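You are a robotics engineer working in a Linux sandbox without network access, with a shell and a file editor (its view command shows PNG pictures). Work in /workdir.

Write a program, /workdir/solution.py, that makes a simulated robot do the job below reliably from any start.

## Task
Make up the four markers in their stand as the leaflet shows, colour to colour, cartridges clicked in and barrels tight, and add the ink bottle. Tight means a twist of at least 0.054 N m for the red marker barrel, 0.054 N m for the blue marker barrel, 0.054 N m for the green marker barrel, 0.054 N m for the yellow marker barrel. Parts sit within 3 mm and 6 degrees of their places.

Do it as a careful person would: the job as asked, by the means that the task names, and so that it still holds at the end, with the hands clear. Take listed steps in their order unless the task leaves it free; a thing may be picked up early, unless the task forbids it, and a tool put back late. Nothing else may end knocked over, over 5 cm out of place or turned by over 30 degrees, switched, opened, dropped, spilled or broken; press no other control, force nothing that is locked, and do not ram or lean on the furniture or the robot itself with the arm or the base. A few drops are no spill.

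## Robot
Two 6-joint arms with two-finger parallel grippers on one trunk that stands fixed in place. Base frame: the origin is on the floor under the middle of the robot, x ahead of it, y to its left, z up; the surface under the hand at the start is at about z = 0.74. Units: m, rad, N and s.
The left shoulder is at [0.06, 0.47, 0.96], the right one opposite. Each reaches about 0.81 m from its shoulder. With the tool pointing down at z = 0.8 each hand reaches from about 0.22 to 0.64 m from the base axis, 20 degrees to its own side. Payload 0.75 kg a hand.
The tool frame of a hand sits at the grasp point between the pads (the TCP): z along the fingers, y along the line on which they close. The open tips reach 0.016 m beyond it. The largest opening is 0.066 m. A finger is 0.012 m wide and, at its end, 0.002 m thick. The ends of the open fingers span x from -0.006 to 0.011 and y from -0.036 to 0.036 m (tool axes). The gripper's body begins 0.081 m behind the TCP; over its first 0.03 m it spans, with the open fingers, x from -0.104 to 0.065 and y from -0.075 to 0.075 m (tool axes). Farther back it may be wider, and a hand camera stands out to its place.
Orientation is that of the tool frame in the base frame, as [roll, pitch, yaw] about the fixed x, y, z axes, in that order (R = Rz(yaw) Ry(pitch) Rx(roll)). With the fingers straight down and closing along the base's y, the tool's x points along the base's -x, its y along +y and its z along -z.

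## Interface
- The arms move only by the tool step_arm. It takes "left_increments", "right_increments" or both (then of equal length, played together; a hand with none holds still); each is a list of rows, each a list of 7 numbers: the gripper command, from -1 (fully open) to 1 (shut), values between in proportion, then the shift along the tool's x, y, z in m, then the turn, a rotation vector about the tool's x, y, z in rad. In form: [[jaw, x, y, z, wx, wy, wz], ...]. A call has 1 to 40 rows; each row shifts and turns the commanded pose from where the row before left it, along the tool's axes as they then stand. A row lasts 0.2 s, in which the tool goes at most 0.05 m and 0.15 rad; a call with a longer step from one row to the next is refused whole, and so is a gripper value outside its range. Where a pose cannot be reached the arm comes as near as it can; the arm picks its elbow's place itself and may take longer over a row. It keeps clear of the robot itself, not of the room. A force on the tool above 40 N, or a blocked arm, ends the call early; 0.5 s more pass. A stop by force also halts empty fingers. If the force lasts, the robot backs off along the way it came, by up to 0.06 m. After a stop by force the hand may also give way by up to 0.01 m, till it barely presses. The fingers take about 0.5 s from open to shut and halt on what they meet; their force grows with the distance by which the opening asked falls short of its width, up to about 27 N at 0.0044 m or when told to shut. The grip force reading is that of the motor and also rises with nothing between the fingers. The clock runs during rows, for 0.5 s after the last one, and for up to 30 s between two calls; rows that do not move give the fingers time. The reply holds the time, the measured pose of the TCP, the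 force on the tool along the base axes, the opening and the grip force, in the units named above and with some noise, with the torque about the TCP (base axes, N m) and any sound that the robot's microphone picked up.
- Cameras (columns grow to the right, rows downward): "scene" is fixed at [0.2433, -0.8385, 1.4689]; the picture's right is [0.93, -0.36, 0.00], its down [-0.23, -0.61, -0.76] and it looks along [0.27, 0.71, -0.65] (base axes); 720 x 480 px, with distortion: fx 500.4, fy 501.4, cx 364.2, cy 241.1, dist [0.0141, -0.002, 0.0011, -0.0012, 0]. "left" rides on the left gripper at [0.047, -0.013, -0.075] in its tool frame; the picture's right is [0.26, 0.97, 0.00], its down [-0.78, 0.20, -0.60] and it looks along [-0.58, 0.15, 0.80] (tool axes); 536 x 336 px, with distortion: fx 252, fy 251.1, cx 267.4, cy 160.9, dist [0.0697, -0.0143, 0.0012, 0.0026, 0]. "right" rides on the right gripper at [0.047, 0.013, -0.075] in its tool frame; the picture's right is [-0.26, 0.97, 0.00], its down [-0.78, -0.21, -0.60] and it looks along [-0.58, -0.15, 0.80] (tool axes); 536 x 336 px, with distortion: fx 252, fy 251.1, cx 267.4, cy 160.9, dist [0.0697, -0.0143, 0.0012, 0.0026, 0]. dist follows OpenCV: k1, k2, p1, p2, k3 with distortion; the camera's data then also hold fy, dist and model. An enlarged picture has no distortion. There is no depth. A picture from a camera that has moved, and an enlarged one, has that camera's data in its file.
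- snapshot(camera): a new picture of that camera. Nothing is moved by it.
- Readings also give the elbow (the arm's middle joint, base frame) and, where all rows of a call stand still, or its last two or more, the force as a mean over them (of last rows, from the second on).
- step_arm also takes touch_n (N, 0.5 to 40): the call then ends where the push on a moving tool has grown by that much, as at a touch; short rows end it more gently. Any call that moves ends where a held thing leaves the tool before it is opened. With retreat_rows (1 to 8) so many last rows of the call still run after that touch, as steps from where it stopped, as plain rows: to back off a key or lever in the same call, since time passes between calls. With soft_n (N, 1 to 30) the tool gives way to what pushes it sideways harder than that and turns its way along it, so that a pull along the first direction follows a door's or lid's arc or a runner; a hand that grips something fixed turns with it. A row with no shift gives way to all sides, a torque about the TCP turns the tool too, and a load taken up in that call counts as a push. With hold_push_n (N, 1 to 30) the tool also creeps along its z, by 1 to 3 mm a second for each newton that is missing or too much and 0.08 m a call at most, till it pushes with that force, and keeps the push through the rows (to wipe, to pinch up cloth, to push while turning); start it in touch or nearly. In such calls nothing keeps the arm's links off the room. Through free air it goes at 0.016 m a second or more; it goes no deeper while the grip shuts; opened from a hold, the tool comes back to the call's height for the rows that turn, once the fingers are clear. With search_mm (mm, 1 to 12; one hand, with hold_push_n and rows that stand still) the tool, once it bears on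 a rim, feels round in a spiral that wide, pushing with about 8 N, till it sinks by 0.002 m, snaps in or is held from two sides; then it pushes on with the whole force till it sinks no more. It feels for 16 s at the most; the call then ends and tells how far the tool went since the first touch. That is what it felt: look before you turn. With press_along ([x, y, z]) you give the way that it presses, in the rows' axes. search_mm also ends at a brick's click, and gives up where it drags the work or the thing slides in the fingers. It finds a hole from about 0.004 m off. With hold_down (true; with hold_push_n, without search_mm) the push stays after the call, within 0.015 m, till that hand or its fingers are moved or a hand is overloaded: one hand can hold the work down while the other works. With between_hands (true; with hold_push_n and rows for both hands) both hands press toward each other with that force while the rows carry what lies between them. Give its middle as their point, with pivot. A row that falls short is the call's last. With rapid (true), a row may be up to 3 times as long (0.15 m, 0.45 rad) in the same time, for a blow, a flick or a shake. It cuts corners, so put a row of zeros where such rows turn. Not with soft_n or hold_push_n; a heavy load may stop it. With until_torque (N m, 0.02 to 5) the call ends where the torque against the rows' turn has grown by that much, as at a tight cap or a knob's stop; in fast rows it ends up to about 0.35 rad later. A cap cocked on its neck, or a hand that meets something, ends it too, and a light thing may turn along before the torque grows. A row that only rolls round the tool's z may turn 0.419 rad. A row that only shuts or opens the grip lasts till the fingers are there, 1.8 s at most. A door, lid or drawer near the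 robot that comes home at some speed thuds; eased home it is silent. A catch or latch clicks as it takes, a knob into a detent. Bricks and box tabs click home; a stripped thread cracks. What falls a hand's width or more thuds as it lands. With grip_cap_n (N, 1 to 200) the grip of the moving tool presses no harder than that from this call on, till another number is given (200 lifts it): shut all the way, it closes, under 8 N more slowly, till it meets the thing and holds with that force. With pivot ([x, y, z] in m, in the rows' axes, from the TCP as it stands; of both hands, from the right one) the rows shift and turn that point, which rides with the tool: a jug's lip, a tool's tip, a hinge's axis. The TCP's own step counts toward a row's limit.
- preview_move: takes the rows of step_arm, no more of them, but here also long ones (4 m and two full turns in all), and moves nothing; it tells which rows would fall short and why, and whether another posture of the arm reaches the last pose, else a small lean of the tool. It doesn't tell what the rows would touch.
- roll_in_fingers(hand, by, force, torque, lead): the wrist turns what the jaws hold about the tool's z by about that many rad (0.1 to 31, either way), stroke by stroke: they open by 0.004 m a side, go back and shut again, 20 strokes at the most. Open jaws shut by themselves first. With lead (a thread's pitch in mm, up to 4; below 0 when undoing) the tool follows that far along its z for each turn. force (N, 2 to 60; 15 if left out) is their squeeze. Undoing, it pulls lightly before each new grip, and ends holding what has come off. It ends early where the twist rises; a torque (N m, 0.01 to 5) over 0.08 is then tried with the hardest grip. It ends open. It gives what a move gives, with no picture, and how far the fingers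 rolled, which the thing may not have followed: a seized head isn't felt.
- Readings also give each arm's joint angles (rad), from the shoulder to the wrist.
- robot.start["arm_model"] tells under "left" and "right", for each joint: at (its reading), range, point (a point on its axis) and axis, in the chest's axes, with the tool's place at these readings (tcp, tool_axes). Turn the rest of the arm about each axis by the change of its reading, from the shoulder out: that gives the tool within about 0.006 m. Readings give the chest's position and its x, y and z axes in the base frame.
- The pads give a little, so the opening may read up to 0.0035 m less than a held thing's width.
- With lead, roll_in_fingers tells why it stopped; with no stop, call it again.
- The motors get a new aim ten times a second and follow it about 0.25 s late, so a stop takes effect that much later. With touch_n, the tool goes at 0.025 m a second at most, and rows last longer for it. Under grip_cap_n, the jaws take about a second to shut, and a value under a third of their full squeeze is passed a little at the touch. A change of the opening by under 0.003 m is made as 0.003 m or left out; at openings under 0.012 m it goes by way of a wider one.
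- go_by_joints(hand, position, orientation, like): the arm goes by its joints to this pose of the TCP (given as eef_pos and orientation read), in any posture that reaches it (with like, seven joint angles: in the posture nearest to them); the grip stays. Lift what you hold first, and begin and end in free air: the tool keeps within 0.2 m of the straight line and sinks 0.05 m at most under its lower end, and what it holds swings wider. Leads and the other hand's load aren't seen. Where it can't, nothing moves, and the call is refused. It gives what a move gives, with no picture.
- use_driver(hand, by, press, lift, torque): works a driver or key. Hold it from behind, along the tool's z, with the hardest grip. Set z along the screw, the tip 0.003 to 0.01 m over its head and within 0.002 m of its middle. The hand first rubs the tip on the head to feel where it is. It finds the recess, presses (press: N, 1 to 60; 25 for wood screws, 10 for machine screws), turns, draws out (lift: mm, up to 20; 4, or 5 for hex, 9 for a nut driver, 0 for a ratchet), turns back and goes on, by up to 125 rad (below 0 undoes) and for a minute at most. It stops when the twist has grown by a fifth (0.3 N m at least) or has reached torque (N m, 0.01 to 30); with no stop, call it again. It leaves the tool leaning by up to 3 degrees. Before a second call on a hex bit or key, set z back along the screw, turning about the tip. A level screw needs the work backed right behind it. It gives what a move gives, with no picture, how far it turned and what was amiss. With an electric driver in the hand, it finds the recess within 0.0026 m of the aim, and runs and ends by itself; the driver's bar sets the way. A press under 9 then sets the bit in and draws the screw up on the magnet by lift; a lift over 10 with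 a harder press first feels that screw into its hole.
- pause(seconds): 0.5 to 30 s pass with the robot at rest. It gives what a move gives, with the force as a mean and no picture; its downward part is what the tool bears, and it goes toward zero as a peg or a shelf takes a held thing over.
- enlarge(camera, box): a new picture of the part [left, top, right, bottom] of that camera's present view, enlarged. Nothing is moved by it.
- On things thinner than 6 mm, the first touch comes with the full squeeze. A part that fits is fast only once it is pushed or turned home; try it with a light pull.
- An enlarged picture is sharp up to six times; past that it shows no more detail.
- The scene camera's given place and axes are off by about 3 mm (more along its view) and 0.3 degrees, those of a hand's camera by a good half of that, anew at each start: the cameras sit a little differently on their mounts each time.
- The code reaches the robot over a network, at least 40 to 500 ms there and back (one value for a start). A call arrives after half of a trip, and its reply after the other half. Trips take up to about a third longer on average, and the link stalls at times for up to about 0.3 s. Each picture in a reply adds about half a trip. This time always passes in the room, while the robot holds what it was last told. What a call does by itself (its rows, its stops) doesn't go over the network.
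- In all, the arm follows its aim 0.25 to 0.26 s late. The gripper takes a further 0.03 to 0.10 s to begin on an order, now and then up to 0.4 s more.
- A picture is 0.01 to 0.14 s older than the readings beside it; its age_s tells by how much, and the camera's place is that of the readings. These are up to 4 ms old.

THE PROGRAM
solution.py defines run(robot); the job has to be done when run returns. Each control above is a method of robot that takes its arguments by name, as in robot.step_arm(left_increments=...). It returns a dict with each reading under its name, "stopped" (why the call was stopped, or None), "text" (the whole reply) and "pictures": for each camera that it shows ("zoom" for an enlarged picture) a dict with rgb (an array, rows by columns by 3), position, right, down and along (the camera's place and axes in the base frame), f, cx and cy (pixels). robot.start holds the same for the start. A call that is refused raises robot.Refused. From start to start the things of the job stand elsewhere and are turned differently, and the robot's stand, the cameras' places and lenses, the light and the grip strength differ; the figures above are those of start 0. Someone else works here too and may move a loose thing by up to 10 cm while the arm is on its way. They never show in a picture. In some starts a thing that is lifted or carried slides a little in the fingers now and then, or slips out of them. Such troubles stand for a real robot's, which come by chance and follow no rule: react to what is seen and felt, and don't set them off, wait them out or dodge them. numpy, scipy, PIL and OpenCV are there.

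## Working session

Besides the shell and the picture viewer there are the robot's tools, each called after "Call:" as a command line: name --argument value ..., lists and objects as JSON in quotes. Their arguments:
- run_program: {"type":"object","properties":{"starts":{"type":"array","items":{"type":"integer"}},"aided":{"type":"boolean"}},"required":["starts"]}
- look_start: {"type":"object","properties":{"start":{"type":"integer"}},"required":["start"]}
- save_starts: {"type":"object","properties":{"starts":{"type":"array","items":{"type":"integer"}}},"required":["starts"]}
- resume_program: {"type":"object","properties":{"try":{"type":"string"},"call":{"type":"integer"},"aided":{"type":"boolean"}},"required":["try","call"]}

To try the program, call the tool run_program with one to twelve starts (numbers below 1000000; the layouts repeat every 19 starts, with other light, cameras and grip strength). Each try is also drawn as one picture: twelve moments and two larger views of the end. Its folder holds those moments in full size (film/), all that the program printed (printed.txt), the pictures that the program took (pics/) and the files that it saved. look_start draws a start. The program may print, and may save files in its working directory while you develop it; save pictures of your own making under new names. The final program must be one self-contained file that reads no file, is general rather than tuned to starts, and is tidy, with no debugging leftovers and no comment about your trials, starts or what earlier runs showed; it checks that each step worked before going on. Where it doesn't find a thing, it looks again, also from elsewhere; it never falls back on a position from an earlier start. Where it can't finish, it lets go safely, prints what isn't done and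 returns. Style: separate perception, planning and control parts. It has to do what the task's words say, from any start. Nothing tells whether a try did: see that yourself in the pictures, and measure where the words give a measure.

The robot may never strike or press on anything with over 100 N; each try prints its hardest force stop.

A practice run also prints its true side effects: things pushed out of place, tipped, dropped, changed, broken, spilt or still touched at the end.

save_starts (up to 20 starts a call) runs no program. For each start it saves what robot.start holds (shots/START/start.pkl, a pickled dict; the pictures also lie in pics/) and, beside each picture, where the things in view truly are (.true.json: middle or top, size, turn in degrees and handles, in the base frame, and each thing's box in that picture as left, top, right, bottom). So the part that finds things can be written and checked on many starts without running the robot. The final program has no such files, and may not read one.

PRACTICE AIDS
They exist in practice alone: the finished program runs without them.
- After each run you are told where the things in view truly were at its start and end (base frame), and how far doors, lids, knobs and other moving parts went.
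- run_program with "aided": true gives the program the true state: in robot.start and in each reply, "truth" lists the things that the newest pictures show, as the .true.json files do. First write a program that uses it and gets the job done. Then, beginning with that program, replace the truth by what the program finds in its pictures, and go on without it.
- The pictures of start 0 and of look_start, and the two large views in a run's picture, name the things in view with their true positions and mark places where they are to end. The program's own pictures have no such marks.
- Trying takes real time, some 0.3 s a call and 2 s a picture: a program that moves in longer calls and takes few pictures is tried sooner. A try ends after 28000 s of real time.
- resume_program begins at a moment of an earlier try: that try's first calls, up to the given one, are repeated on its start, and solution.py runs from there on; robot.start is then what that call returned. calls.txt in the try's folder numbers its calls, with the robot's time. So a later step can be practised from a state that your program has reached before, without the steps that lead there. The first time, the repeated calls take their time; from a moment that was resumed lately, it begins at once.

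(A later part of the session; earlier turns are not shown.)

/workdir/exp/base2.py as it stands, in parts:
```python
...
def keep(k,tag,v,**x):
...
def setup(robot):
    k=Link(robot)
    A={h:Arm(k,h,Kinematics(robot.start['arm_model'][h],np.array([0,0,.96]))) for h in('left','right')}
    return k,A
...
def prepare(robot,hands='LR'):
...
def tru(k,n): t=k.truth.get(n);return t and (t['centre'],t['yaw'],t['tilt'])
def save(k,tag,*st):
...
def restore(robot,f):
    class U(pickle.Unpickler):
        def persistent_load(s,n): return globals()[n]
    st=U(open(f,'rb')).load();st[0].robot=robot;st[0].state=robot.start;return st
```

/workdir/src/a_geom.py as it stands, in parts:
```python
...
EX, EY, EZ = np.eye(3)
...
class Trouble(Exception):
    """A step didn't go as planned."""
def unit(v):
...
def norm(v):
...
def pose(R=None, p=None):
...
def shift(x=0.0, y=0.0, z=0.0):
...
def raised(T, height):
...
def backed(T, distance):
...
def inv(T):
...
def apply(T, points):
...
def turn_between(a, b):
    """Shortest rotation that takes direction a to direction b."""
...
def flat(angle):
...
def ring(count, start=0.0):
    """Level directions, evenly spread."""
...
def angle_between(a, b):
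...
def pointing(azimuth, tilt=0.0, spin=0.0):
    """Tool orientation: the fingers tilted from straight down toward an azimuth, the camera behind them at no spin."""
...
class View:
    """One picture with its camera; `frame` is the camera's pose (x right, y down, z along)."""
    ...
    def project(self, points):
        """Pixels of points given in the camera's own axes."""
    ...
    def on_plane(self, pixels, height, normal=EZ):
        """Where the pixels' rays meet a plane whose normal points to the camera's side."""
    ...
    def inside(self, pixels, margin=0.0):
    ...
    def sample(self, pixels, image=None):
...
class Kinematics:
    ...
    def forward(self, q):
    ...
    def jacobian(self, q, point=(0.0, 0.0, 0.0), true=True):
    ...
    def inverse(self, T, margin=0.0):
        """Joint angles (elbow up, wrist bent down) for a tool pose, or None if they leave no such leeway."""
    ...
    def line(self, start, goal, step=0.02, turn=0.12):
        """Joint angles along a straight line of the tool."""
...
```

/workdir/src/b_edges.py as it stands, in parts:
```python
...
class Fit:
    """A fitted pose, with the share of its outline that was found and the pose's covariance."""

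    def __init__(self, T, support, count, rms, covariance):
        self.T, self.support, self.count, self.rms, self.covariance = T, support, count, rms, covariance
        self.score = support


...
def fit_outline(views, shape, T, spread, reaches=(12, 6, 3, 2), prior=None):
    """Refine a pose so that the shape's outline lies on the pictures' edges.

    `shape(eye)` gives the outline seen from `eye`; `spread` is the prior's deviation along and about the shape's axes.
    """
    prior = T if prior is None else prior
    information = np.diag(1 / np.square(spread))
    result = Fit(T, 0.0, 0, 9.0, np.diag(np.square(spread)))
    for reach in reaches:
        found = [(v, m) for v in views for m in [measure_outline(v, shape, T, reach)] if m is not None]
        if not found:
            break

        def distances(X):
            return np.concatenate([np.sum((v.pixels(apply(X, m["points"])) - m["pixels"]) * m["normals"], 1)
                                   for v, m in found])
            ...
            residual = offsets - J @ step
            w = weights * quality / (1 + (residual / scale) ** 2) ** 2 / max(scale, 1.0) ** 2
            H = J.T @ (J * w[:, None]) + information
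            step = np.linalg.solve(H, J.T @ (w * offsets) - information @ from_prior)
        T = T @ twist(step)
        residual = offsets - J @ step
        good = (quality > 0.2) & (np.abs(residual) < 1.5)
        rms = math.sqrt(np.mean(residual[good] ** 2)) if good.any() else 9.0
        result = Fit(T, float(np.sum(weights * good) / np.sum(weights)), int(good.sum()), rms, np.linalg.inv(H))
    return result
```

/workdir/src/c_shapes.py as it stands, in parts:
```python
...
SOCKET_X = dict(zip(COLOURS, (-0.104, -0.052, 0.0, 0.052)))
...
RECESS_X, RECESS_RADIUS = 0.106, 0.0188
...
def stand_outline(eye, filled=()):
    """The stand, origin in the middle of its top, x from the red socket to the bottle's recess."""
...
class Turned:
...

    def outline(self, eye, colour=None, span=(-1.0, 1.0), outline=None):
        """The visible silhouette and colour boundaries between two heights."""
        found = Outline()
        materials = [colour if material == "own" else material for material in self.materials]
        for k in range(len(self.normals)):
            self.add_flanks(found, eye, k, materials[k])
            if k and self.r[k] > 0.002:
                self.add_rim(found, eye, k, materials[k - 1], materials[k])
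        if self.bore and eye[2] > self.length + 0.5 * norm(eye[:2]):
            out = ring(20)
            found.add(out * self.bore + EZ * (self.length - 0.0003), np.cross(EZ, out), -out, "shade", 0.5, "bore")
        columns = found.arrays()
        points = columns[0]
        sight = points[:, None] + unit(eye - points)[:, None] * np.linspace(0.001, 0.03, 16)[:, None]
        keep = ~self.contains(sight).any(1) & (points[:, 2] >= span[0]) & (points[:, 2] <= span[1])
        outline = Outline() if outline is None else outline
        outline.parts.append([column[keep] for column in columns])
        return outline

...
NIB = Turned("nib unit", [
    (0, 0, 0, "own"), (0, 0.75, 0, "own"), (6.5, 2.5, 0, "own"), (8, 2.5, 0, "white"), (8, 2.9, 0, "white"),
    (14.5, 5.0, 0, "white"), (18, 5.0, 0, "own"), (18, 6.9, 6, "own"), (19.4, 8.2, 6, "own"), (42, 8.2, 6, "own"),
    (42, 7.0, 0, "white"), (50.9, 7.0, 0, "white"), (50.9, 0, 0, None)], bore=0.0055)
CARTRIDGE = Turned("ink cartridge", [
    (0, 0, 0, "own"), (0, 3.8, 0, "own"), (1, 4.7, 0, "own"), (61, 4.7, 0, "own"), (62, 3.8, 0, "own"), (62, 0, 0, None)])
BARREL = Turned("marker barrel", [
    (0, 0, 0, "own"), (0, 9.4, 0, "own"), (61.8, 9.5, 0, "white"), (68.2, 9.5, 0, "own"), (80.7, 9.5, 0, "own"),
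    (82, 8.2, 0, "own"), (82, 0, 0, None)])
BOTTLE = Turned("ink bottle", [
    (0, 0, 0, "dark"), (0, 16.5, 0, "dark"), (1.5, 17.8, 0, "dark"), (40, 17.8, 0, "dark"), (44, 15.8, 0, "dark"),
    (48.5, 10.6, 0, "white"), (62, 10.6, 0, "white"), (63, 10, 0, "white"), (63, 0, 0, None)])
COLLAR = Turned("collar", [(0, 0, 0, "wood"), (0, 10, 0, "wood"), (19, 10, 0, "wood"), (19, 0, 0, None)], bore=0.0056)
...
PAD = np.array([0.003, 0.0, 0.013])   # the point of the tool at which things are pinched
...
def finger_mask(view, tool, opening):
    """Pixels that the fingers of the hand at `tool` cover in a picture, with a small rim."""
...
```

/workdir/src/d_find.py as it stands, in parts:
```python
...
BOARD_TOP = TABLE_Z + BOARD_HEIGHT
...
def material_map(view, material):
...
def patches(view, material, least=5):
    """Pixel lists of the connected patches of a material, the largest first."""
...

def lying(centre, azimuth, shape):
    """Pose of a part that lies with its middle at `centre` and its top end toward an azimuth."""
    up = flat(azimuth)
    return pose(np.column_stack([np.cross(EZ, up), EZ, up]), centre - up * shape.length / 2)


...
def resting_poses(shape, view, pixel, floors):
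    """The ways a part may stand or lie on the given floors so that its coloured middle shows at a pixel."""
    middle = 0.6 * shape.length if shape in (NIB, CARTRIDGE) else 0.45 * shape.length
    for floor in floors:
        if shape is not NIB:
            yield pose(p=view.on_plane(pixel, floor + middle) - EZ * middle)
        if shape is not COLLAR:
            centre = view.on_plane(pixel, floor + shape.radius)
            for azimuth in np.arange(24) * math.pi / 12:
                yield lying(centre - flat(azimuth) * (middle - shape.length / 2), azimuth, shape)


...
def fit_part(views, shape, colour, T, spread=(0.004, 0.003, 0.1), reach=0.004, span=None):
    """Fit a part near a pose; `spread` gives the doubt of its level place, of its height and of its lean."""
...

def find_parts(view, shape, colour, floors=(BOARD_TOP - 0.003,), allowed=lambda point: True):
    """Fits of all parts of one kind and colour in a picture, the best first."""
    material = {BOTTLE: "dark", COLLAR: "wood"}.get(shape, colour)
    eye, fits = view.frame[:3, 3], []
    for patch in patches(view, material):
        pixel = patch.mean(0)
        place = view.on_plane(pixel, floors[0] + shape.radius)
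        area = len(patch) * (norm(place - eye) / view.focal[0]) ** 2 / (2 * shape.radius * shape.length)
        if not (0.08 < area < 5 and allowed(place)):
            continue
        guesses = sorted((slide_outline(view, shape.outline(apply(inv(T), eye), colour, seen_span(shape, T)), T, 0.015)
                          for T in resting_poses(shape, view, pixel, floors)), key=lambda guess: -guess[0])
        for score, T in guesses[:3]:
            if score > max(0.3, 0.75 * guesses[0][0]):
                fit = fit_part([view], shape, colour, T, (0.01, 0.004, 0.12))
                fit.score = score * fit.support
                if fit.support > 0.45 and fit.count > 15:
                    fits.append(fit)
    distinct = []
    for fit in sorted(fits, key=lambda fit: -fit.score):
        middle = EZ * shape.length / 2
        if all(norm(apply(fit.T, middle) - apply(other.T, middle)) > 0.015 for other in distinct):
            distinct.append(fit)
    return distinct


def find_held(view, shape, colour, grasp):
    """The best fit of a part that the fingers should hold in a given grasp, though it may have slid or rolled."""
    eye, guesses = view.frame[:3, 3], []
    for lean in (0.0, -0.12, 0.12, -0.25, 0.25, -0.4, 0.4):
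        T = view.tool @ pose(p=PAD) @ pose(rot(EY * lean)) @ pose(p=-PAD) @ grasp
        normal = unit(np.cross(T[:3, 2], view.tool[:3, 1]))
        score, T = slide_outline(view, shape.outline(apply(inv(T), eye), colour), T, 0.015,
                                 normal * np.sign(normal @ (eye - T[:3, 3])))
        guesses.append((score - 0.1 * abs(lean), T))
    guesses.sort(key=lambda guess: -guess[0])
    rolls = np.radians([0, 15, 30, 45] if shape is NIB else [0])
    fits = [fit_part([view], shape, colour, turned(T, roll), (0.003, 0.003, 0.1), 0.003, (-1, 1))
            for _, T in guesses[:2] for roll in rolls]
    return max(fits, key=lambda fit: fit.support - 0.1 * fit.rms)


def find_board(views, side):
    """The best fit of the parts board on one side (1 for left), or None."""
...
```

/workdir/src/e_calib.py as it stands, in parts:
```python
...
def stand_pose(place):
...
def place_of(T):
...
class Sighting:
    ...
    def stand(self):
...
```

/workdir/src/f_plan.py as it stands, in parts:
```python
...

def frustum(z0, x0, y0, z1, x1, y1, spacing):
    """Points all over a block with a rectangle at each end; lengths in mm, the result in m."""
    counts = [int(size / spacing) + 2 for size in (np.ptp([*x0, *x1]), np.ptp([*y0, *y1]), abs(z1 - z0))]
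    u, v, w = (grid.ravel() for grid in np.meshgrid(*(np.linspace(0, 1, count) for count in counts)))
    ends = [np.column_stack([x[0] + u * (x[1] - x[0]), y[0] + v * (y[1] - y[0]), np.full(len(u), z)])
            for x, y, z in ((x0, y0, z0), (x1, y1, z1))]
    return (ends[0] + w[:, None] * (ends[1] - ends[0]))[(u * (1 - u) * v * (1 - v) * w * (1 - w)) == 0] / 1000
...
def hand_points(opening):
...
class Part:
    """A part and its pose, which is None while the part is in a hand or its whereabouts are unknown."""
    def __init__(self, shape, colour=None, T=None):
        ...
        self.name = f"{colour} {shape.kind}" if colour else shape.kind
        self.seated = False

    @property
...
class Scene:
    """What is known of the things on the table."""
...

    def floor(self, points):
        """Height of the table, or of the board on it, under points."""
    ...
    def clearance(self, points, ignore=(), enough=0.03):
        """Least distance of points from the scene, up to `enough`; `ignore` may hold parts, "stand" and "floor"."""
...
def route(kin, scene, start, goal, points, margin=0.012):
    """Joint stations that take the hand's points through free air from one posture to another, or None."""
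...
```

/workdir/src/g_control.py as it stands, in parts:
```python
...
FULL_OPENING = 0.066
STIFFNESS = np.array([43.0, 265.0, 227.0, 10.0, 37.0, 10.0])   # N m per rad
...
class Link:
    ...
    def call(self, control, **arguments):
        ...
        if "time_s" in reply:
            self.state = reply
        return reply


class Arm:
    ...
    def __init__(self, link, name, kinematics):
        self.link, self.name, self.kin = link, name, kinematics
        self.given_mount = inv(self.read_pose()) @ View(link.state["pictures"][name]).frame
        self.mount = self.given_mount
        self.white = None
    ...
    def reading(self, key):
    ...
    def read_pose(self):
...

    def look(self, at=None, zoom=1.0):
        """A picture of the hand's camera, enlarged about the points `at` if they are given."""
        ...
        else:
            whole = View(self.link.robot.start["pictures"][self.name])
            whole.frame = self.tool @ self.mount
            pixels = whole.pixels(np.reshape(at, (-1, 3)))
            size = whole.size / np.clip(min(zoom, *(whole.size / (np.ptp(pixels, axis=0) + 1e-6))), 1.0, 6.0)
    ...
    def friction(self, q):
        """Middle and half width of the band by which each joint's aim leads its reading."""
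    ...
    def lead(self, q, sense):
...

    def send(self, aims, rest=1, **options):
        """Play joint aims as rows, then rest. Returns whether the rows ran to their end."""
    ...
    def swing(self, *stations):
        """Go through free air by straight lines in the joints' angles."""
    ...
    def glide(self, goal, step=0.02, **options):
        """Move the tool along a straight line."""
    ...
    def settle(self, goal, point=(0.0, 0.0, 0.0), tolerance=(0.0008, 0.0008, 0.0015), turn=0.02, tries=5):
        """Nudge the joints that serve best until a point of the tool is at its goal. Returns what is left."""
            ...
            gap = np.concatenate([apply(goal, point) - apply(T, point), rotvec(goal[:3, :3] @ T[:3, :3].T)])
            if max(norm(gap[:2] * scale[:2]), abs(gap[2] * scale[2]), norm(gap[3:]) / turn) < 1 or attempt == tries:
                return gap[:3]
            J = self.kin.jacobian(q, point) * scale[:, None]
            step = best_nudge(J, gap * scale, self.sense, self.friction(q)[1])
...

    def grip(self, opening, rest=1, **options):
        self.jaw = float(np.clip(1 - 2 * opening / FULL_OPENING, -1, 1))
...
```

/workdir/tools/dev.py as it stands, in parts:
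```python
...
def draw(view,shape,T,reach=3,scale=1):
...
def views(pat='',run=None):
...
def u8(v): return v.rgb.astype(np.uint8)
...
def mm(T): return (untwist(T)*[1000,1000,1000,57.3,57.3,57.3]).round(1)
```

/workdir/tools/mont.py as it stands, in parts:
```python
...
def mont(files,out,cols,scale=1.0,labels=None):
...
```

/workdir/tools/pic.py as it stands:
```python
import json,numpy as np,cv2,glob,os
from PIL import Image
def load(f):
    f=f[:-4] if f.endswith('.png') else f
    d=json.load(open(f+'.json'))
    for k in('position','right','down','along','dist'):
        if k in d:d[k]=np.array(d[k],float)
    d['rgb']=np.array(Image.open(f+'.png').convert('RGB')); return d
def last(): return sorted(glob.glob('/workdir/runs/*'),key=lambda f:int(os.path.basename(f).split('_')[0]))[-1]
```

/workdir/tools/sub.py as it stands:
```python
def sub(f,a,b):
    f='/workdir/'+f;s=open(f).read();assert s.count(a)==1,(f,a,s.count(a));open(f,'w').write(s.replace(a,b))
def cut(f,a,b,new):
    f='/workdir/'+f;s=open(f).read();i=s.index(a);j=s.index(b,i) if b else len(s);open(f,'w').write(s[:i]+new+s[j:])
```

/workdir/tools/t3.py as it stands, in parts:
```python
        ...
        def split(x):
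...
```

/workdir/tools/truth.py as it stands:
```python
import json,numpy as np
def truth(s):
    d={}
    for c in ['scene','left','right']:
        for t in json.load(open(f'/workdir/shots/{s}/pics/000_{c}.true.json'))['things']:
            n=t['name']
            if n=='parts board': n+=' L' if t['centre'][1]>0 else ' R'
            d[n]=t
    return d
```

View /workdir/runs/016_start10/film.png

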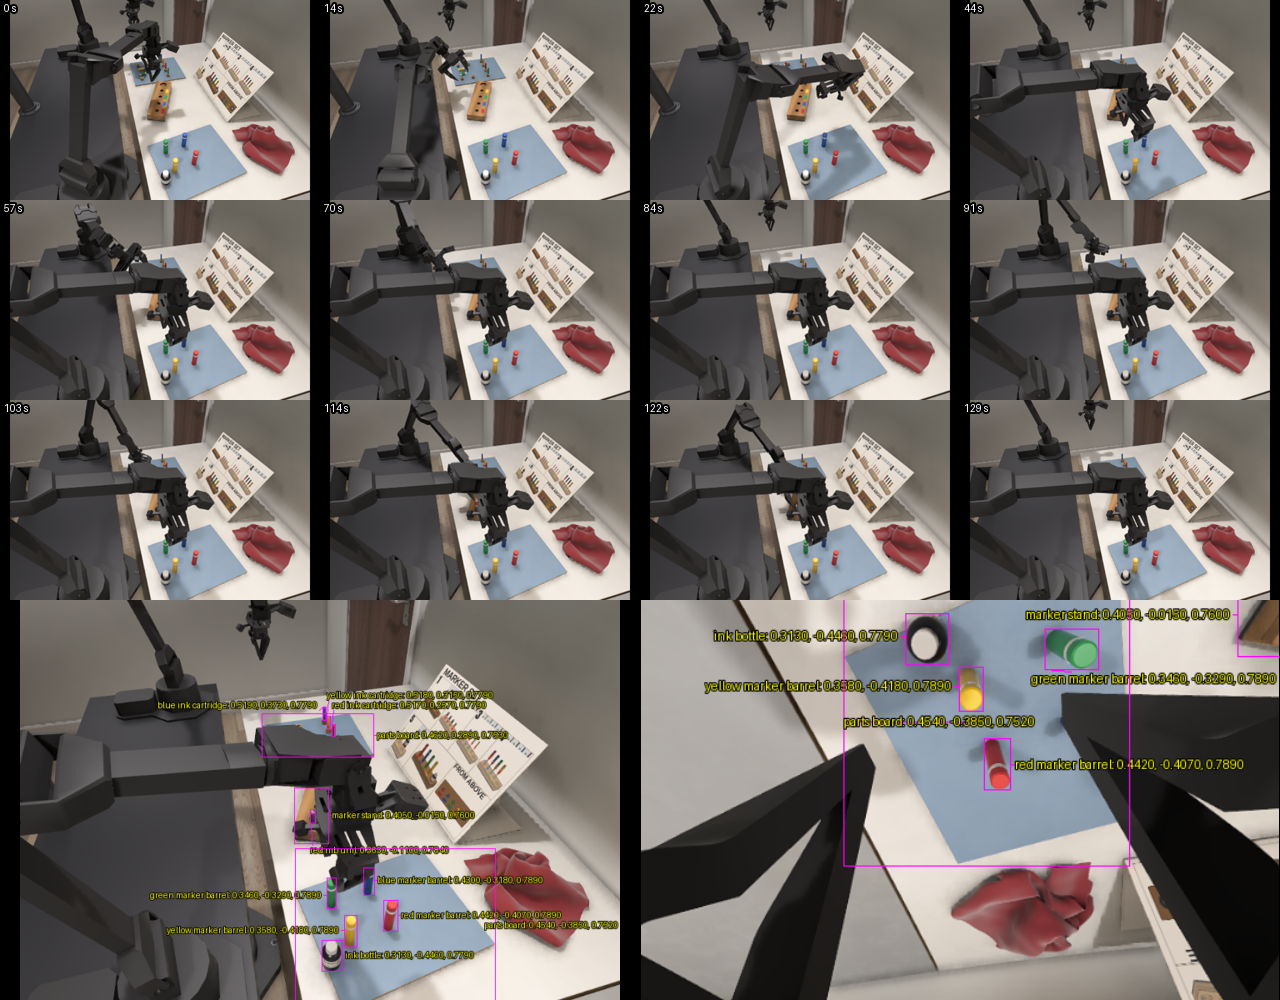

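```bash
cd /workdir && python3 - <<'EOF'
exec(open('tools/sub.py').read())
# ---- perception additions
sub('src/c_shapes.py','''    def outline(self, eye, colour=None''','''    def hull(self, margin=0.0):
        """Points all round the part."""
        return np.vstack([ring(8) * (radius + margin) + EZ * z for low, high, radius in self.cylinders
                          for z in np.linspace(low - margin, high + margin, int((high - low) / 0.008) + 2)])

    def outline(self, eye, colour=None''')
sub('src/d_find.py','''def lying(centre''','''def hiding(view, things):
    """The view with the pixels of some things, each a shape and its pose, marked as hidden."""
    view = copy.copy(view)
    view.hidden, view.maps = view.hidden.copy(), {}
    for shape, T in things:
        points = apply(inv(view.frame) @ T, shape.hull(0.0007))
        if points[:, 2].min() > 0.01:
            pixels = np.clip(view.project(points), -4000, 4000)
            cv2.fillConvexPoly(view.hidden, cv2.convexHull(np.round(pixels).astype(np.int32)), 1.0)
    return view


def lying(centre''')
sub('src/d_find.py','''def find_held(''','''def agreed_parts(views, shape, colour, floors, allowed):
    """Fits of one kind of part from several pictures, scored by how well all the pictures bear each of them out."""
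    fits = sorted((fit for view in views for fit in find_parts(view, shape, colour, floors, allowed)),
                  key=lambda fit: -fit.score)[:24 if shape is COLLAR else 6]
    for fit in fits:
        checks = [fit_part([view], shape, colour, fit.T, (0.002, 0.001, 0.03), 0.003) for view in views]
        seen = [check.support for check in checks if check.tried > 0.6 * fit.tried]
        fit.score *= np.mean(seen + [0.5])
    return sorted(fits, key=lambda fit: -fit.score)


def find_held(''')
sub('src/b_edges.py','''    """A fitted pose, with the share of its outline that was found and the pose's covariance."""

    def __init__(self, T, support, count, rms, covariance):
        self.T, self.support, self.count, self.rms, self.covariance = T, support, count, rms, covariance
        self.score = support
''','''    """A fitted pose and its covariance, with the outline's points that were tried and the count and share found."""

    def __init__(self, T, covariance, tried=0, count=0, support=0.0, rms=9.0):
        self.T, self.covariance, self.tried, self.count, self.rms = T, covariance, tried, count, rms
        self.support = self.score = support
''')
sub('src/b_edges.py','Fit(T, 0.0, 0, 9.0, np.diag(np.square(spread)))','Fit(T, np.diag(np.square(spread)))')
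sub('src/b_edges.py','Fit(T, float(np.sum(weights * good) / np.sum(weights)), int(good.sum()), rms, np.linalg.inv(H))','Fit(T, np.linalg.inv(H), len(good), int(good.sum()), float(np.sum(weights * good) / np.sum(weights)), rms)')
sub('src/d_find.py','''    for floor in floors:
        if shape is not NIB:
            yield pose(p=view.on_plane(pixel, floor + middle) - EZ * middle)
''','''    for floor in floors:
        yield pose(p=view.on_plane(pixel, floor + middle) - EZ * middle)
''')
sub('src/d_find.py','floors=(BOARD_TOP - 0.003,), allowed=lambda point: True):\n    """Fits of all parts of one kind and colour in a picture, the best first."""',
 'floors, allowed):\n    """Fits of all parts of one kind and colour in a picture, the best first.\n\n    `floors(point)` gives the heights that a part seen there may rest on, `allowed(point)` whether it may be there.\n    """')
sub('src/d_find.py','view.on_plane(pixel, floors[0] + shape.radius)','view.on_plane(pixel, BOARD_TOP + shape.radius)')
sub('src/d_find.py','resting_poses(shape, view, pixel, floors)), key','resting_poses(shape, view, pixel, floors(place))), key')
# ---- control
sub('src/g_control.py','''            self.state = reply
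''','''            self.state = reply
        self.heard += " ".join(line for line in reply["text"].splitlines() if "sound" in line.lower())
''')
sub('src/g_control.py','''            if max(norm(gap[:2] * scale[:2]), abs(gap[2] * scale[2]), norm(gap[3:]) / turn) < 1 or attempt == tries:
                return gap[:3]
''','''            there = max(norm(gap[:2] * scale[:2]), abs(gap[2] * scale[2]), norm(gap[3:]) / turn) < 1
            if there or attempt == tries or self.strained():
                return gap[:3]
''')
sub('src/g_control.py','''    def send(self''','''    def strained(self):
        """Whether a joint lags by more than its friction explains, as it does when the hand bears on something."""
        middle, half = self.friction(self.joints)
        return bool(np.any(np.abs(self.aim - self.joints - middle) > half + [0.015, 0.009, 0.009, 0.025, 0.02, 0.03]))

    def send(self''')
sub('src/g_control.py','''    def grip(self''','''    def push(self, force, point, steps=4, rest=1):
        """Bear on what the tool touches at a point with a force, by aiming each joint beyond where it stands."""
        q = self.joints
        torque = self.kin.jacobian(q, point)[:3].T @ force
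        self.sense = np.where(np.abs(torque) > 0.002 * STIFFNESS, np.sign(torque), 0.0)
        goal = q + self.lead(q, self.sense) + torque / STIFFNESS
        return self.send([self.aim + (goal - self.aim) * (k + 1) / steps for k in range(steps)], rest)

    def relax(self, steps=3):
        """Take the strain out of the joints, leaving the hand where it is."""
        return self.push(np.zeros(3), PAD, steps)

    def grip(self''')
# ---- planning
sub('src/f_plan.py','''    def floor(self, points):''','''    def floors_near(self, point):
        """The heights that a part seen at about a point may rest on."""
        return sorted(set(self.floor(point + 0.015 * ring(4))))

    def in_work_area(self, point):
        return self.front - 0.1 < point[0] < self.back - 0.02 and abs(point[1]) < 0.9

    def put_stand(self, T):
        """Take the stand, with all that is in it, to be at a new pose."""
        T = stand_pose(place_of(T))
        for part in self.things():
            if part.in_stand:
                part.T = T @ inv(self.stand) @ part.T
        self.stand = T

    def seat(self, part, stand=None):
        """A part's pose once it is in place."""
        x = RECESS_X if part.shape is BOTTLE else SOCKET_X[part.colour]
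        return (self.stand if stand is None else stand) @ shift(x, 0.0, SEAT_HEIGHT[part.shape])

    def filled(self):
        return [part.colour or "bottle" for part in self.things() if part.in_stand]

    def floor(self, points):''')
sub('src/f_plan.py','        self.seated = False\n','        self.in_stand = self.done = False\n')
sub('src/f_plan.py','''def frustum(''','''SEAT_HEIGHT = {NIB: -0.029, CARTRIDGE: -0.005, BARREL: 0.013, BOTTLE: -0.012}   # of each part's foot, over the stand's top


def frustum(''')
EOF
cat >> src/f_plan.py <<'EOF'


def in_sight(view, points):
    """Share of some points that a picture shows clear of its borders and of the fingers."""
    pixels = view.pixels(points)
    ahead = apply(inv(view.frame), points)[:, 2] > 0.02
    return float(np.mean(ahead & view.inside(pixels, 8) & (view.sample(pixels, view.hidden) < 0.5)))


def facing(mount, target, azimuth, elevation, distance, spin=0.0, row=-0.22):
    """The tool pose whose camera looks down at a target, which then shows a little above the picture's middle."""
    ray = mount[:3, :3] @ unit([0.0, row, 1.0])
    sight = flat(azimuth) * math.cos(elevation) - EZ * math.sin(elevation)
    R = pointing(azimuth, 0.0, spin)
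    R = turn_between(R @ ray, sight) @ R
    return pose(R, target - distance * sight - R @ mount[:3, 3])


def viewpoints(kin, mount, scene, target, distances, points, elevations=(0.8, 1.1, 1.4)):
    """Joint angles from which the hand's camera has a target in view, with the hand well clear of everything."""
    found = []
    for distance, elevation, azimuth, spin in itertools.product(
            distances, elevations, np.arange(12) * math.pi / 6, np.arange(4) * math.pi / 2):
        tool = facing(mount, target, azimuth, elevation, distance, spin)
        q = kin.inverse(tool, 0.15) if tool[2, 2] < -0.6 else None
        if q is not None and abs(q[3]) < 1.8 and abs(q[5]) < 2.6 and scene.clearance(apply(tool, points)) > 0.025:
            found.append(q)
    return found


def effort(a, b):
    return norm((a - b) * [2.0, 2.0, 2.0, 1.0, 1.0, 0.7])
EOF
cat > src/h_hand.py <<'EOF'


# ======================================================================
# Control: an arm at work in the scene, looking, taking and putting
# ======================================================================


class Hand:
    """An arm with its camera in the scene. `held` is the part in its fingers, `grasp` that part's pose in the tool."""

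    def __init__(self, arm, scene):
        self.arm, self.kin, self.scene = arm, arm.kin, scene
        self.side = float(np.sign(arm.kin.shoulder[1]))
        self.held = self.grasp = None

    # ---- getting about

    def points(self):
        points = hand_points(self.arm.opening)
        return points if self.held is None else np.vstack([points, apply(self.grasp, self.held.shape.hull())])

    def go(self, goal):
        """Go through free air to a tool pose or to joint angles."""
        q = self.kin.inverse(goal) if goal.ndim == 2 else goal
        stations = None if q is None else route(self.kin, self.scene, self.arm.joints, q, self.points())
        if stations is None:
            raise Trouble(f"no free way for the {self.arm.name} arm")
        self.arm.swing(*stations)

    def park(self):
        home = self.kin.inverse(pose(pointing(0.0), [0.3, self.side * 0.55, 1.0]))
        if effort(home, self.arm.joints) > 0.1:
            self.go(home)

    def best_lookout(self, poses, points):
        """Of some tool poses, the free one that shows the most of some points; earlier ones win a tie."""
        hand, scores = self.points(), []
        for rank, T in enumerate(poses):
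            free = self.kin.inverse(T, 0.03) is not None and self.scene.clearance(apply(T, hand)) > 0.012
            scores.append(in_sight(self.arm.blank_view(T), points) - 0.01 * rank if free else -math.inf)
        if max(scores) < 0:
            raise Trouble("no free place to look from")
        return poses[int(np.argmax(scores))]

    # ---- looking

    def look_at(self, target, distance=0.28, unlike=()):
        """A picture of a place from the handiest viewpoint whose camera isn't near any of those in `unlike`."""
        options = viewpoints(self.kin, self.arm.mount, self.scene, target, [distance, 1.3 * distance], self.points())
        if not options:
            return None

        def cost(q):
            eye = (self.kin.forward(q) @ self.arm.mount)[:3, 3]
            crowding = sum(max(0.0, 1 - norm(eye - view.frame[:3, 3]) / 0.15) for view in unlike)
            return effort(q, self.arm.joints) + 8 * norm(eye - target) + 3 * crowding + 3 * angle_between(eye - target, EZ)

        self.go(min(options, key=cost))
        return self.arm.look()

    def stand_in(self, view, slack=0.004):
        """The stand's exact pose in a picture, if it is about where it was; the scene learns of it."""
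        scene = self.scene
        things = [(part.shape, part.T) for part in scene.things() if part.in_stand]
        things += [(self.held.shape, view.tool @ self.grasp)] if self.held else []
        reach = slack * view.focal[0] / norm(view.frame[:3, 3] - scene.stand[:3, 3])
        fit = fit_outline([hiding(view, things)], lambda eye: stand_outline(eye, scene.filled()), scene.stand,
                          [slack, slack, 0.002, 0.008, 0.008, 5 * slack], (2 * reach + 4, reach + 3, 4, 3, 2))
        dbg("stand", view, fit, scene.stand)
        if fit.support < 0.6 or fit.count < 40:
            return None
        scene.put_stand(fit.T)
        return fit.T

    def check_held(self):
        """See how the held part sits in the fingers."""
        part, arm = self.held, self.arm
        if arm.opening > part.shape.radius:
            view = arm.look(apply(arm.tool @ self.grasp, part.shape.hull(0.01)), 4.0)
            fit = find_held(view, part.shape, part.colour, self.grasp)
            dbg("held", view, fit, view.tool @ self.grasp, part)
            if fit.support > 0.5:
                self.grasp = inv(view.tool) @ fit.T
                return
        else:
            self.held = None
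        raise Trouble(f"the {part.name} isn't held as it should be")

    def inspect(self, part, tool):
        """Look closely at a loose part and its neighbours, with the hand turned as it will take it."""
        arm, scene = self.arm, self.scene
        around = apply(part.T, part.shape.hull(0.008))
        offsets = [(x, 0.0, -back) for back in (0.06, 0.09, 0.13) for x in (0.02, 0.0, 0.04)]
        self.go(self.best_lookout([tool @ shift(*offset) for offset in offsets], around))
        view = arm.look(apply(part.T, part.shape.hull(0.03)), 3.0)
        fits = find_parts(view, part.shape, part.colour, scene.floors_near, lambda point: norm(point - part.middle) < 0.06)
        dbg("inspect", view, fits[0] if fits else None, part.T, part)
        if not fits or fits[0].support < 0.55 or norm(apply(fits[0].T, EZ * part.shape.length / 2) - part.middle) > 0.012:
            part.T = None
            raise Trouble(f"the {part.name} isn't where it was")
        part.T = fits[0].T
        for other in scene.things():
            if other is not part and not other.in_stand and norm(other.middle - part.middle) < 0.08:
                fit = fit_part([view], other.shape, other.colour, other.T, (0.004, 0.001, 0.02), 0.005)
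                if fit.support > 0.6 and fit.count > 20:
                    other.T = fit.T
        scene.add_collars(find_parts(view, COLLAR, None, lambda point: [BOARD_TOP], scene.in_work_area))

    # ---- taking and letting go

    def take(self, part, grasp, tool, opening, lift):
        """Close in along the fingers, pinch the part and lift it."""
        arm = self.arm
        arm.grip(opening)
        self.go(backed(tool, 0.04))
        arm.glide(backed(tool, 0.02), 0.01)
        arm.settle(backed(tool, 0.02), PAD, (0.0008, 0.0008, 0.003), tries=3)
        arm.glide(tool, 0.006)
        gap = arm.settle(tool, PAD, (0.0015, 0.0015, 0.001), 0.04, tries=2)
        dbg("take", arm, tool)
        if norm(gap) > 0.004:
            self.withdraw(0.04)
            raise Trouble(f"the fingers didn't get to the {part.name}")
        arm.grip(0.0, 2)
        dbg("shut", arm, tool)
        was, part.T, part.in_stand = part.T, None, False
        self.held, self.grasp = part, inv(arm.tool) @ was
        arm.glide(raised(arm.tool, lift), 0.008)
        self.check_held()

    def let_go(self, slack=0.009):
        self.arm.grip(min(2 * self.held.shape.radius + slack, FULL_OPENING), 3)
        self.held = None

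    def withdraw(self, distance):
        self.arm.glide(backed(self.arm.tool, distance), 0.01)
EOF
python3 - <<'EOF'
exec(open('/workdir/tools/sub.py').read())
sub('src/g_control.py','''            whole = View(self.link.robot.start["pictures"][self.name])
            whole.frame = self.tool @ self.mount
''','''            whole = self.blank_view(self.tool)
''')
sub('src/g_control.py','''        self.given_mount = inv(self.read_pose()) @ View(link.state["pictures"][name]).frame
''','''        self.lens = View(link.state["pictures"][name])
        self.given_mount = inv(self.read_pose()) @ self.lens.frame
''')
sub('src/g_control.py','''    def look(self''','''    def blank_view(self, tool):
        """What the camera would take in with the tool at a pose."""
        view = copy.copy(self.lens)
        view.frame = tool @ self.mount
        view.hidden = finger_mask(view, tool, self.opening)
        return view

    def look(self''')
sub('src/f_plan.py','''    def put_stand(''','''    def add_collars(self, fits, least=0.45):
        for fit in fits:
            if fit.score > least and fit.T[2, 2] > 0.8 and all(norm(fit.T[:3, 3] - old.T[:3, 3]) > 0.018 for old in self.collars):
                self.collars.append(Part(COLLAR, None, pose(p=fit.T[:3, 3])))

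    def put_stand(''')
EOF
cat >> exp/base2.py <<'EOF'
K_=[None];QUIET=set()
def dbg(tag,a,b=None,c=None,part=None):
    k=K_[0]
    if tag in QUIET: return
    if isinstance(a,Arm):
        T=a.tool;print(' ',tag,k.n,'' if b is None else ((T[:3,3]-b[:3,3])*1000).round(1),'lag',((a.aim-a.joints-a.friction(a.joints)[0])*1000).round(0),'F',a.reading('force'),'w',a.opening)
    elif isinstance(a,View):
        keep(k,tag,a,T=b and b.T,kind=part and part.shape.kind,colour=part and part.colour,prior=c)
        print(' ',tag,k.n,f'v{len(k.views)}',b and (mm(inv(c)@b.T).tolist(),round(b.support,2),b.count),tru(k,part.name) if part else '')
    else: print(' ',tag,k.n,a,b if b is not None else '')
EOF
sed -i 's/^    k=Link(robot)$/    k=K_[0]=Link(robot)/; s/st\[0\].state=robot.start;return st/st[0].state=robot.start;K_[0]=st[0];return st/' exp/base2.py
cat > tools/m.py <<'EOF'
exec(open('/workdir/tools/dev.py').read())
V=views('',os.environ.get('RUN'));sel=[]
for a in sys.argv[1:]:
    sel+=[v for v in V if (a.isdigit() and int(v.file.split('view_')[1][:3])==int(a)) or v.tag==a]
sel=(sel or V)[:12];ims=[]
for v in sel:
    K={k.kind:k for k in(NIB,CARTRIDGE,BARREL,BOTTLE)}.get(v.x.get('kind'));T=v.x.get('T')
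    im=u8(v) if T is None or os.environ.get('RAW') else draw(v,(lambda e:K.outline(e,v.x['colour'])) if K else stand_outline,T)
    ims.append(cv2.resize(im,(536,336),interpolation=cv2.INTER_AREA))
print([v.file.split('view_')[1][:-4] for v in sel]);mont(ims,'v/a.png',min(3,len(ims)),float(os.environ.get('SC',.9)))
EOF
cat > exp/e13.py <<'EOF'
def stock(H,sc,views,parts):
    C=sorted(((f,p) for p in parts for f in agreed_parts(views,p.shape,p.colour,sc.floors_near,sc.in_work_area)),key=lambda x:-x[0].score)
    for p in parts: p.T=None
    for f,p in C:
        m=apply(f.T,EZ*p.shape.length/2)
        if p.T is None and f.score>.2 and all(o.colour!=p.colour or o.T is None or norm(o.middle-m)>.03 for o in parts):
            p.T=f.T;print(p.name,round(f.score,2),((p.middle-K_[0].truth[p.name]['centre'])*1000).round(),end='; ')
    F=agreed_parts(views,COLLAR,None,lambda p:[BOARD_TOP],sc.in_work_area);sc.add_collars(F,.3);print([round(f.score,2) for f in F],[c.T[:3,3].round(3).tolist() for c in sc.collars])
def run(robot):
    k,L,R,S=prepare(robot);sc=Scene();sc.stand=S;sc.back=.68
    HL,HR=Hand(L,sc),Hand(R,sc);HL.park();HR.park()
    for H,by,kinds in((HL,.286,(NIB,CARTRIDGE)),(HR,-.385,(BARREL,BOTTLE))):
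        V=[]
        for x,y in((.36,-.06),(.36,.06),(.5,.06),(.5,-.06)):
            V.append(H.look_at(np.array([x,by+y,BOARD_TOP]),unlike=V));keep(k,'survey',V[-1])
        sc.boards[H.side]=find_board(V,H.side).T
        stock(H,sc,V,[p for p in sc.parts.values() if p.shape in kinds]);H.park()
    save(k,'survey',HL,HR,sc)
EOF
tools/b.sh exp/base2.py exp/e13.py
```

```text
(no output)
```

Call:
run_program --starts '[10]' --aided true

```text
start 10: the program ran to its end; ended at 146 s after 54 calls; force stops 0; side effects: none; picture: runs/017_start10/film.png
truly, at the start (base frame, m): marker stand middle [0.405, -0.015, 0.76], turned 66.0 degrees; red nib unit middle [0.401, 0.368, 0.756], turned -37.0 degrees; blue nib unit middle [0.393, 0.308, 0.756], turned -4.0 degrees; green nib unit middle [0.356, 0.247, 0.756], turned 108.0 degrees; yellow nib unit middle [0.354, 0.305, 0.756], turned 102.0 degrees; ink bottle middle [0.313, -0.446, 0.779], turned -9.0 degrees; red ink cartridge middle [0.511, 0.255, 0.779], turned -90.0 degrees; red marker barrel middle [0.442, -0.407, 0.789], turned -83.0 degrees; blue ink cartridge middle [0.512, 0.371, 0.779], turned -90.0 degrees; blue marker barrel middle [0.43, -0.318, 0.789], turned -83.0 degrees; green ink cartridge middle [0.51, 0.197, 0.779], turned -90.0 degrees; green marker barrel middle [0.346, -0.329, 0.789], turned -83.0 degrees; yellow ink cartridge middle [0.511, 0.313, 0.779], turned -90.0 degrees; yellow marker barrel middle [0.358, -0.418, 0.789], turned -83.0 degrees; parts board middle [0.456, 0.286, 0.753], turned -90.0 degrees; parts board middle [0.454, -0.385, 0.752], turned -83.0 degrees
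truly, at the end (base frame, m): marker stand middle [0.405, -0.015, 0.76], turned 66.0 degrees; red nib unit middle [0.401, 0.368, 0.756], turned -37.0 degrees; blue nib unit middle [0.393, 0.308, 0.756], turned -4.0 degrees; green nib unit middle [0.356, 0.247, 0.756], turned 108.0 degrees; yellow nib unit middle [0.354, 0.305, 0.756], turned 102.0 degrees; ink bottle middle [0.313, -0.446, 0.779], turned -9.0 degrees; red ink cartridge middle [0.511, 0.255, 0.779], turned -90.0 degrees; red marker barrel middle [0.442, -0.407, 0.789], turned -83.0 degrees; blue ink cartridge middle [0.512, 0.371, 0.779], turned -90.0 degrees; blue marker barrel middle [0.43, -0.318, 0.789], turned -83.0 degrees; green ink cartridge middle [0.51, 0.197, 0.779], turned -90.0 degrees; green marker barrel middle [0.346, -0.329, 0.789], turned -83.0 degrees; yellow ink cartridge middle [0.511, 0.313, 0.779], turned -90.0 degrees; yellow marker barrel middle [0.358, -0.418, 0.789], turned -83.0 degrees; parts board middle [0.454, -0.385, 0.752], turned -83.0 degrees; parts board middle [0.456, 0.286, 0.753], turned -90.0 degrees
right 2114 mount [ 0.2  0.6 -0.3 -0.  -0.1 -0.1] white [195.64 189.12 178.56]
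left 1947 mount [-1.  -2.2 -2.7 -0.   0.1  0.1] white [228.72 208.44 196.8 ]
stand [[ 0.4018 -0.0158  1.1474]] true [ 0.405  -0.015   1.1519] [0.4, 0.7, 0.4, 0.5, 0.5, 0.3, 0.4, 0.7, 0.5, 0.4, 0.2, 0.1, 0.4, 0.4]
[ 0.3 -0.1  0.1 -0.4 -0.1 -2. ] [-1.   0.9 -1.  -2.8  1.2 -1.3  0.2  0.7 -0.4 -0.1  1.2  0.2]
[-0.6  0.1  0.4  1.7  2.1 -2.5] [ 1.  -0.9  0.5  0.9 -8.  -2.7  0.  -0.7 -0.2  0.4  0.2 -0.3]
blue ink cartridge 0.86 [-0. -1. -2.]; yellow ink cartridge 0.85 [-1.  0. -2.]; red ink cartridge 0.84 [-0. -2. -3.]; green ink cartridge 0.61 [-2. -1. -1.]; green nib unit 0.59 [-2.  0. -0.]; yellow nib unit 0.53 [-1.  0. -2.]; blue nib unit 0.52 [-1.  0. -0.]; red nib unit 0.45 [-2.  1. -2.]; [np.float64(0.58), np.float64(0.58), np.float64(0.5), np.float64(0.42), np.float64(0.41), np.float64(0.38), np.float64(0.35), np.float64(0.34), np.float64(0.3), np.float64(0.29), np.float64(0.29), np.float64(0.28), np.float64(0.28), np.float64(0.27), np.float64(0.26), np.float64(0.26), np.float64(0.25), np.float64(0.25), np.float64(0.24), np.float64(0.23), np.float64(0.23), np.float64(0.22), np.float64(0.21)] [[0.416, 0.352, 0.745], [0.412, 0.202, 0.745], [0.51, 0.314, 0.745], [0.509, 0.255, 0.745]]
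ink bottle 0.6 [-7.  0. -4.]; yellow marker barrel 0.5 [-9. -0. -2.]; blue marker barrel 0.48 [-4. -1.  2.]; red marker barrel 0.37 [-8. -2. -2.]; green marker barrel 0.36 [-7. -0. -2.]; [np.float64(0.1)] [[0.416, 0.352, 0.745], [0.412, 0.202, 0.745], [0.51, 0.314, 0.745], [0.509, 0.255, 0.745]]
SAVED survey call 54 145.5
```

```bash
cd /workdir && python3 tools/m.py survey
```

```text
['001_survey', '002_survey', '003_survey', '004_survey', '005_survey', '006_survey', '007_survey', '008_survey']
```

View /workdir/v/a.png

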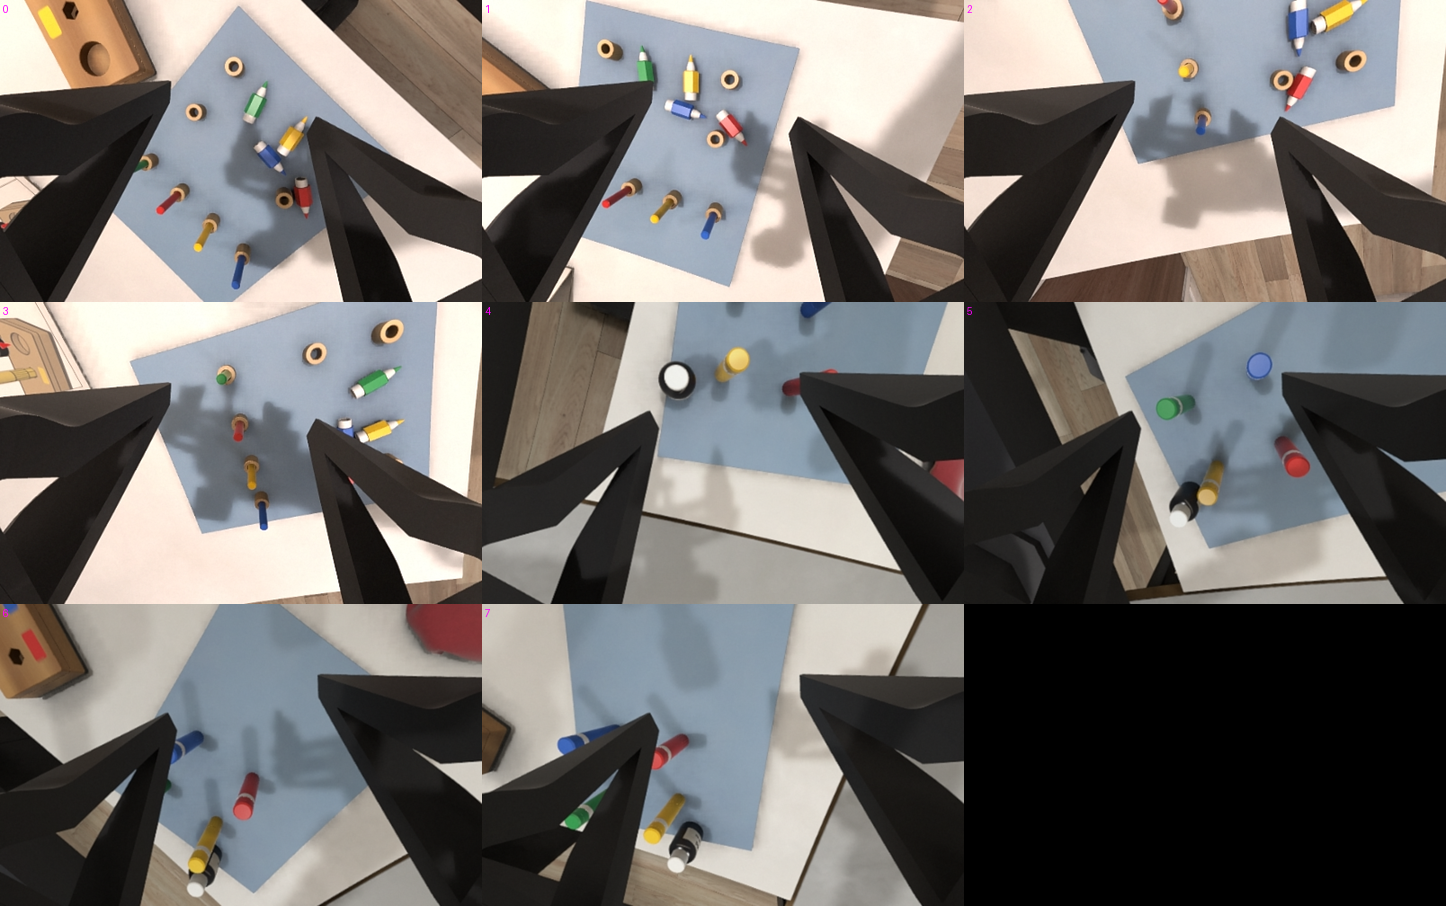

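```bash
cd /workdir && cat > tools/t7.py <<'EOF'
exec(open('/workdir/tools/dev.py').read())
V=views('survey',run='017');ims=[]
for v in V[:4]:
    F=find_parts(v,COLLAR,None,lambda p:[BOARD_TOP],lambda p:True)
    print([(f.T[:3,3].round(3).tolist(),round(float(f.score),2),round(f.support,2)) for f in F],len(patches(v,'wood')))
    ims+=[u8(v),np.dstack([(material_map(v,m)*255).astype(np.uint8) for m in('wood','yellow','mat')])]
mont(ims[:4],'v/a.png',2,1.3)
EOF
python3 tools/t7.py
```

```text
[([0.416, 0.352, 0.745], 0.72, 0.93), ([0.414, 0.2, 0.745], 0.54, 0.86), ([0.511, 0.312, 0.746], 0.46, 0.88), ([0.51, 0.254, 0.746], 0.41, 0.78), ([0.512, 0.37, 0.746], 0.39, 0.74), ([0.343, 0.202, 0.746], 0.35, 0.81), ([0.509, 0.195, 0.747], 0.34, 0.87)] 12
[([0.415, 0.35, 0.745], 0.62, 0.93), ([0.511, 0.311, 0.745], 0.39, 0.81), ([0.509, 0.253, 0.747], 0.38, 0.76), ([0.51, 0.369, 0.747], 0.37, 0.7), ([0.342, 0.201, 0.746], 0.3, 0.76)] 10
[([0.414, 0.352, 0.745], 0.72, 0.92), ([0.344, 0.353, 0.744], 0.47, 0.86), ([0.511, 0.313, 0.748], 0.4, 0.66), ([0.512, 0.374, 0.748], 0.36, 0.65), ([0.51, 0.252, 0.748], 0.35, 0.7)] 12
[([0.412, 0.202, 0.745], 0.55, 0.92), ([0.51, 0.314, 0.745], 0.53, 0.76), ([0.509, 0.255, 0.745], 0.49, 0.75), ([0.511, 0.371, 0.746], 0.42, 0.76), ([0.51, 0.197, 0.747], 0.42, 0.67), ([0.342, 0.203, 0.746], 0.31, 0.74)] 11
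```

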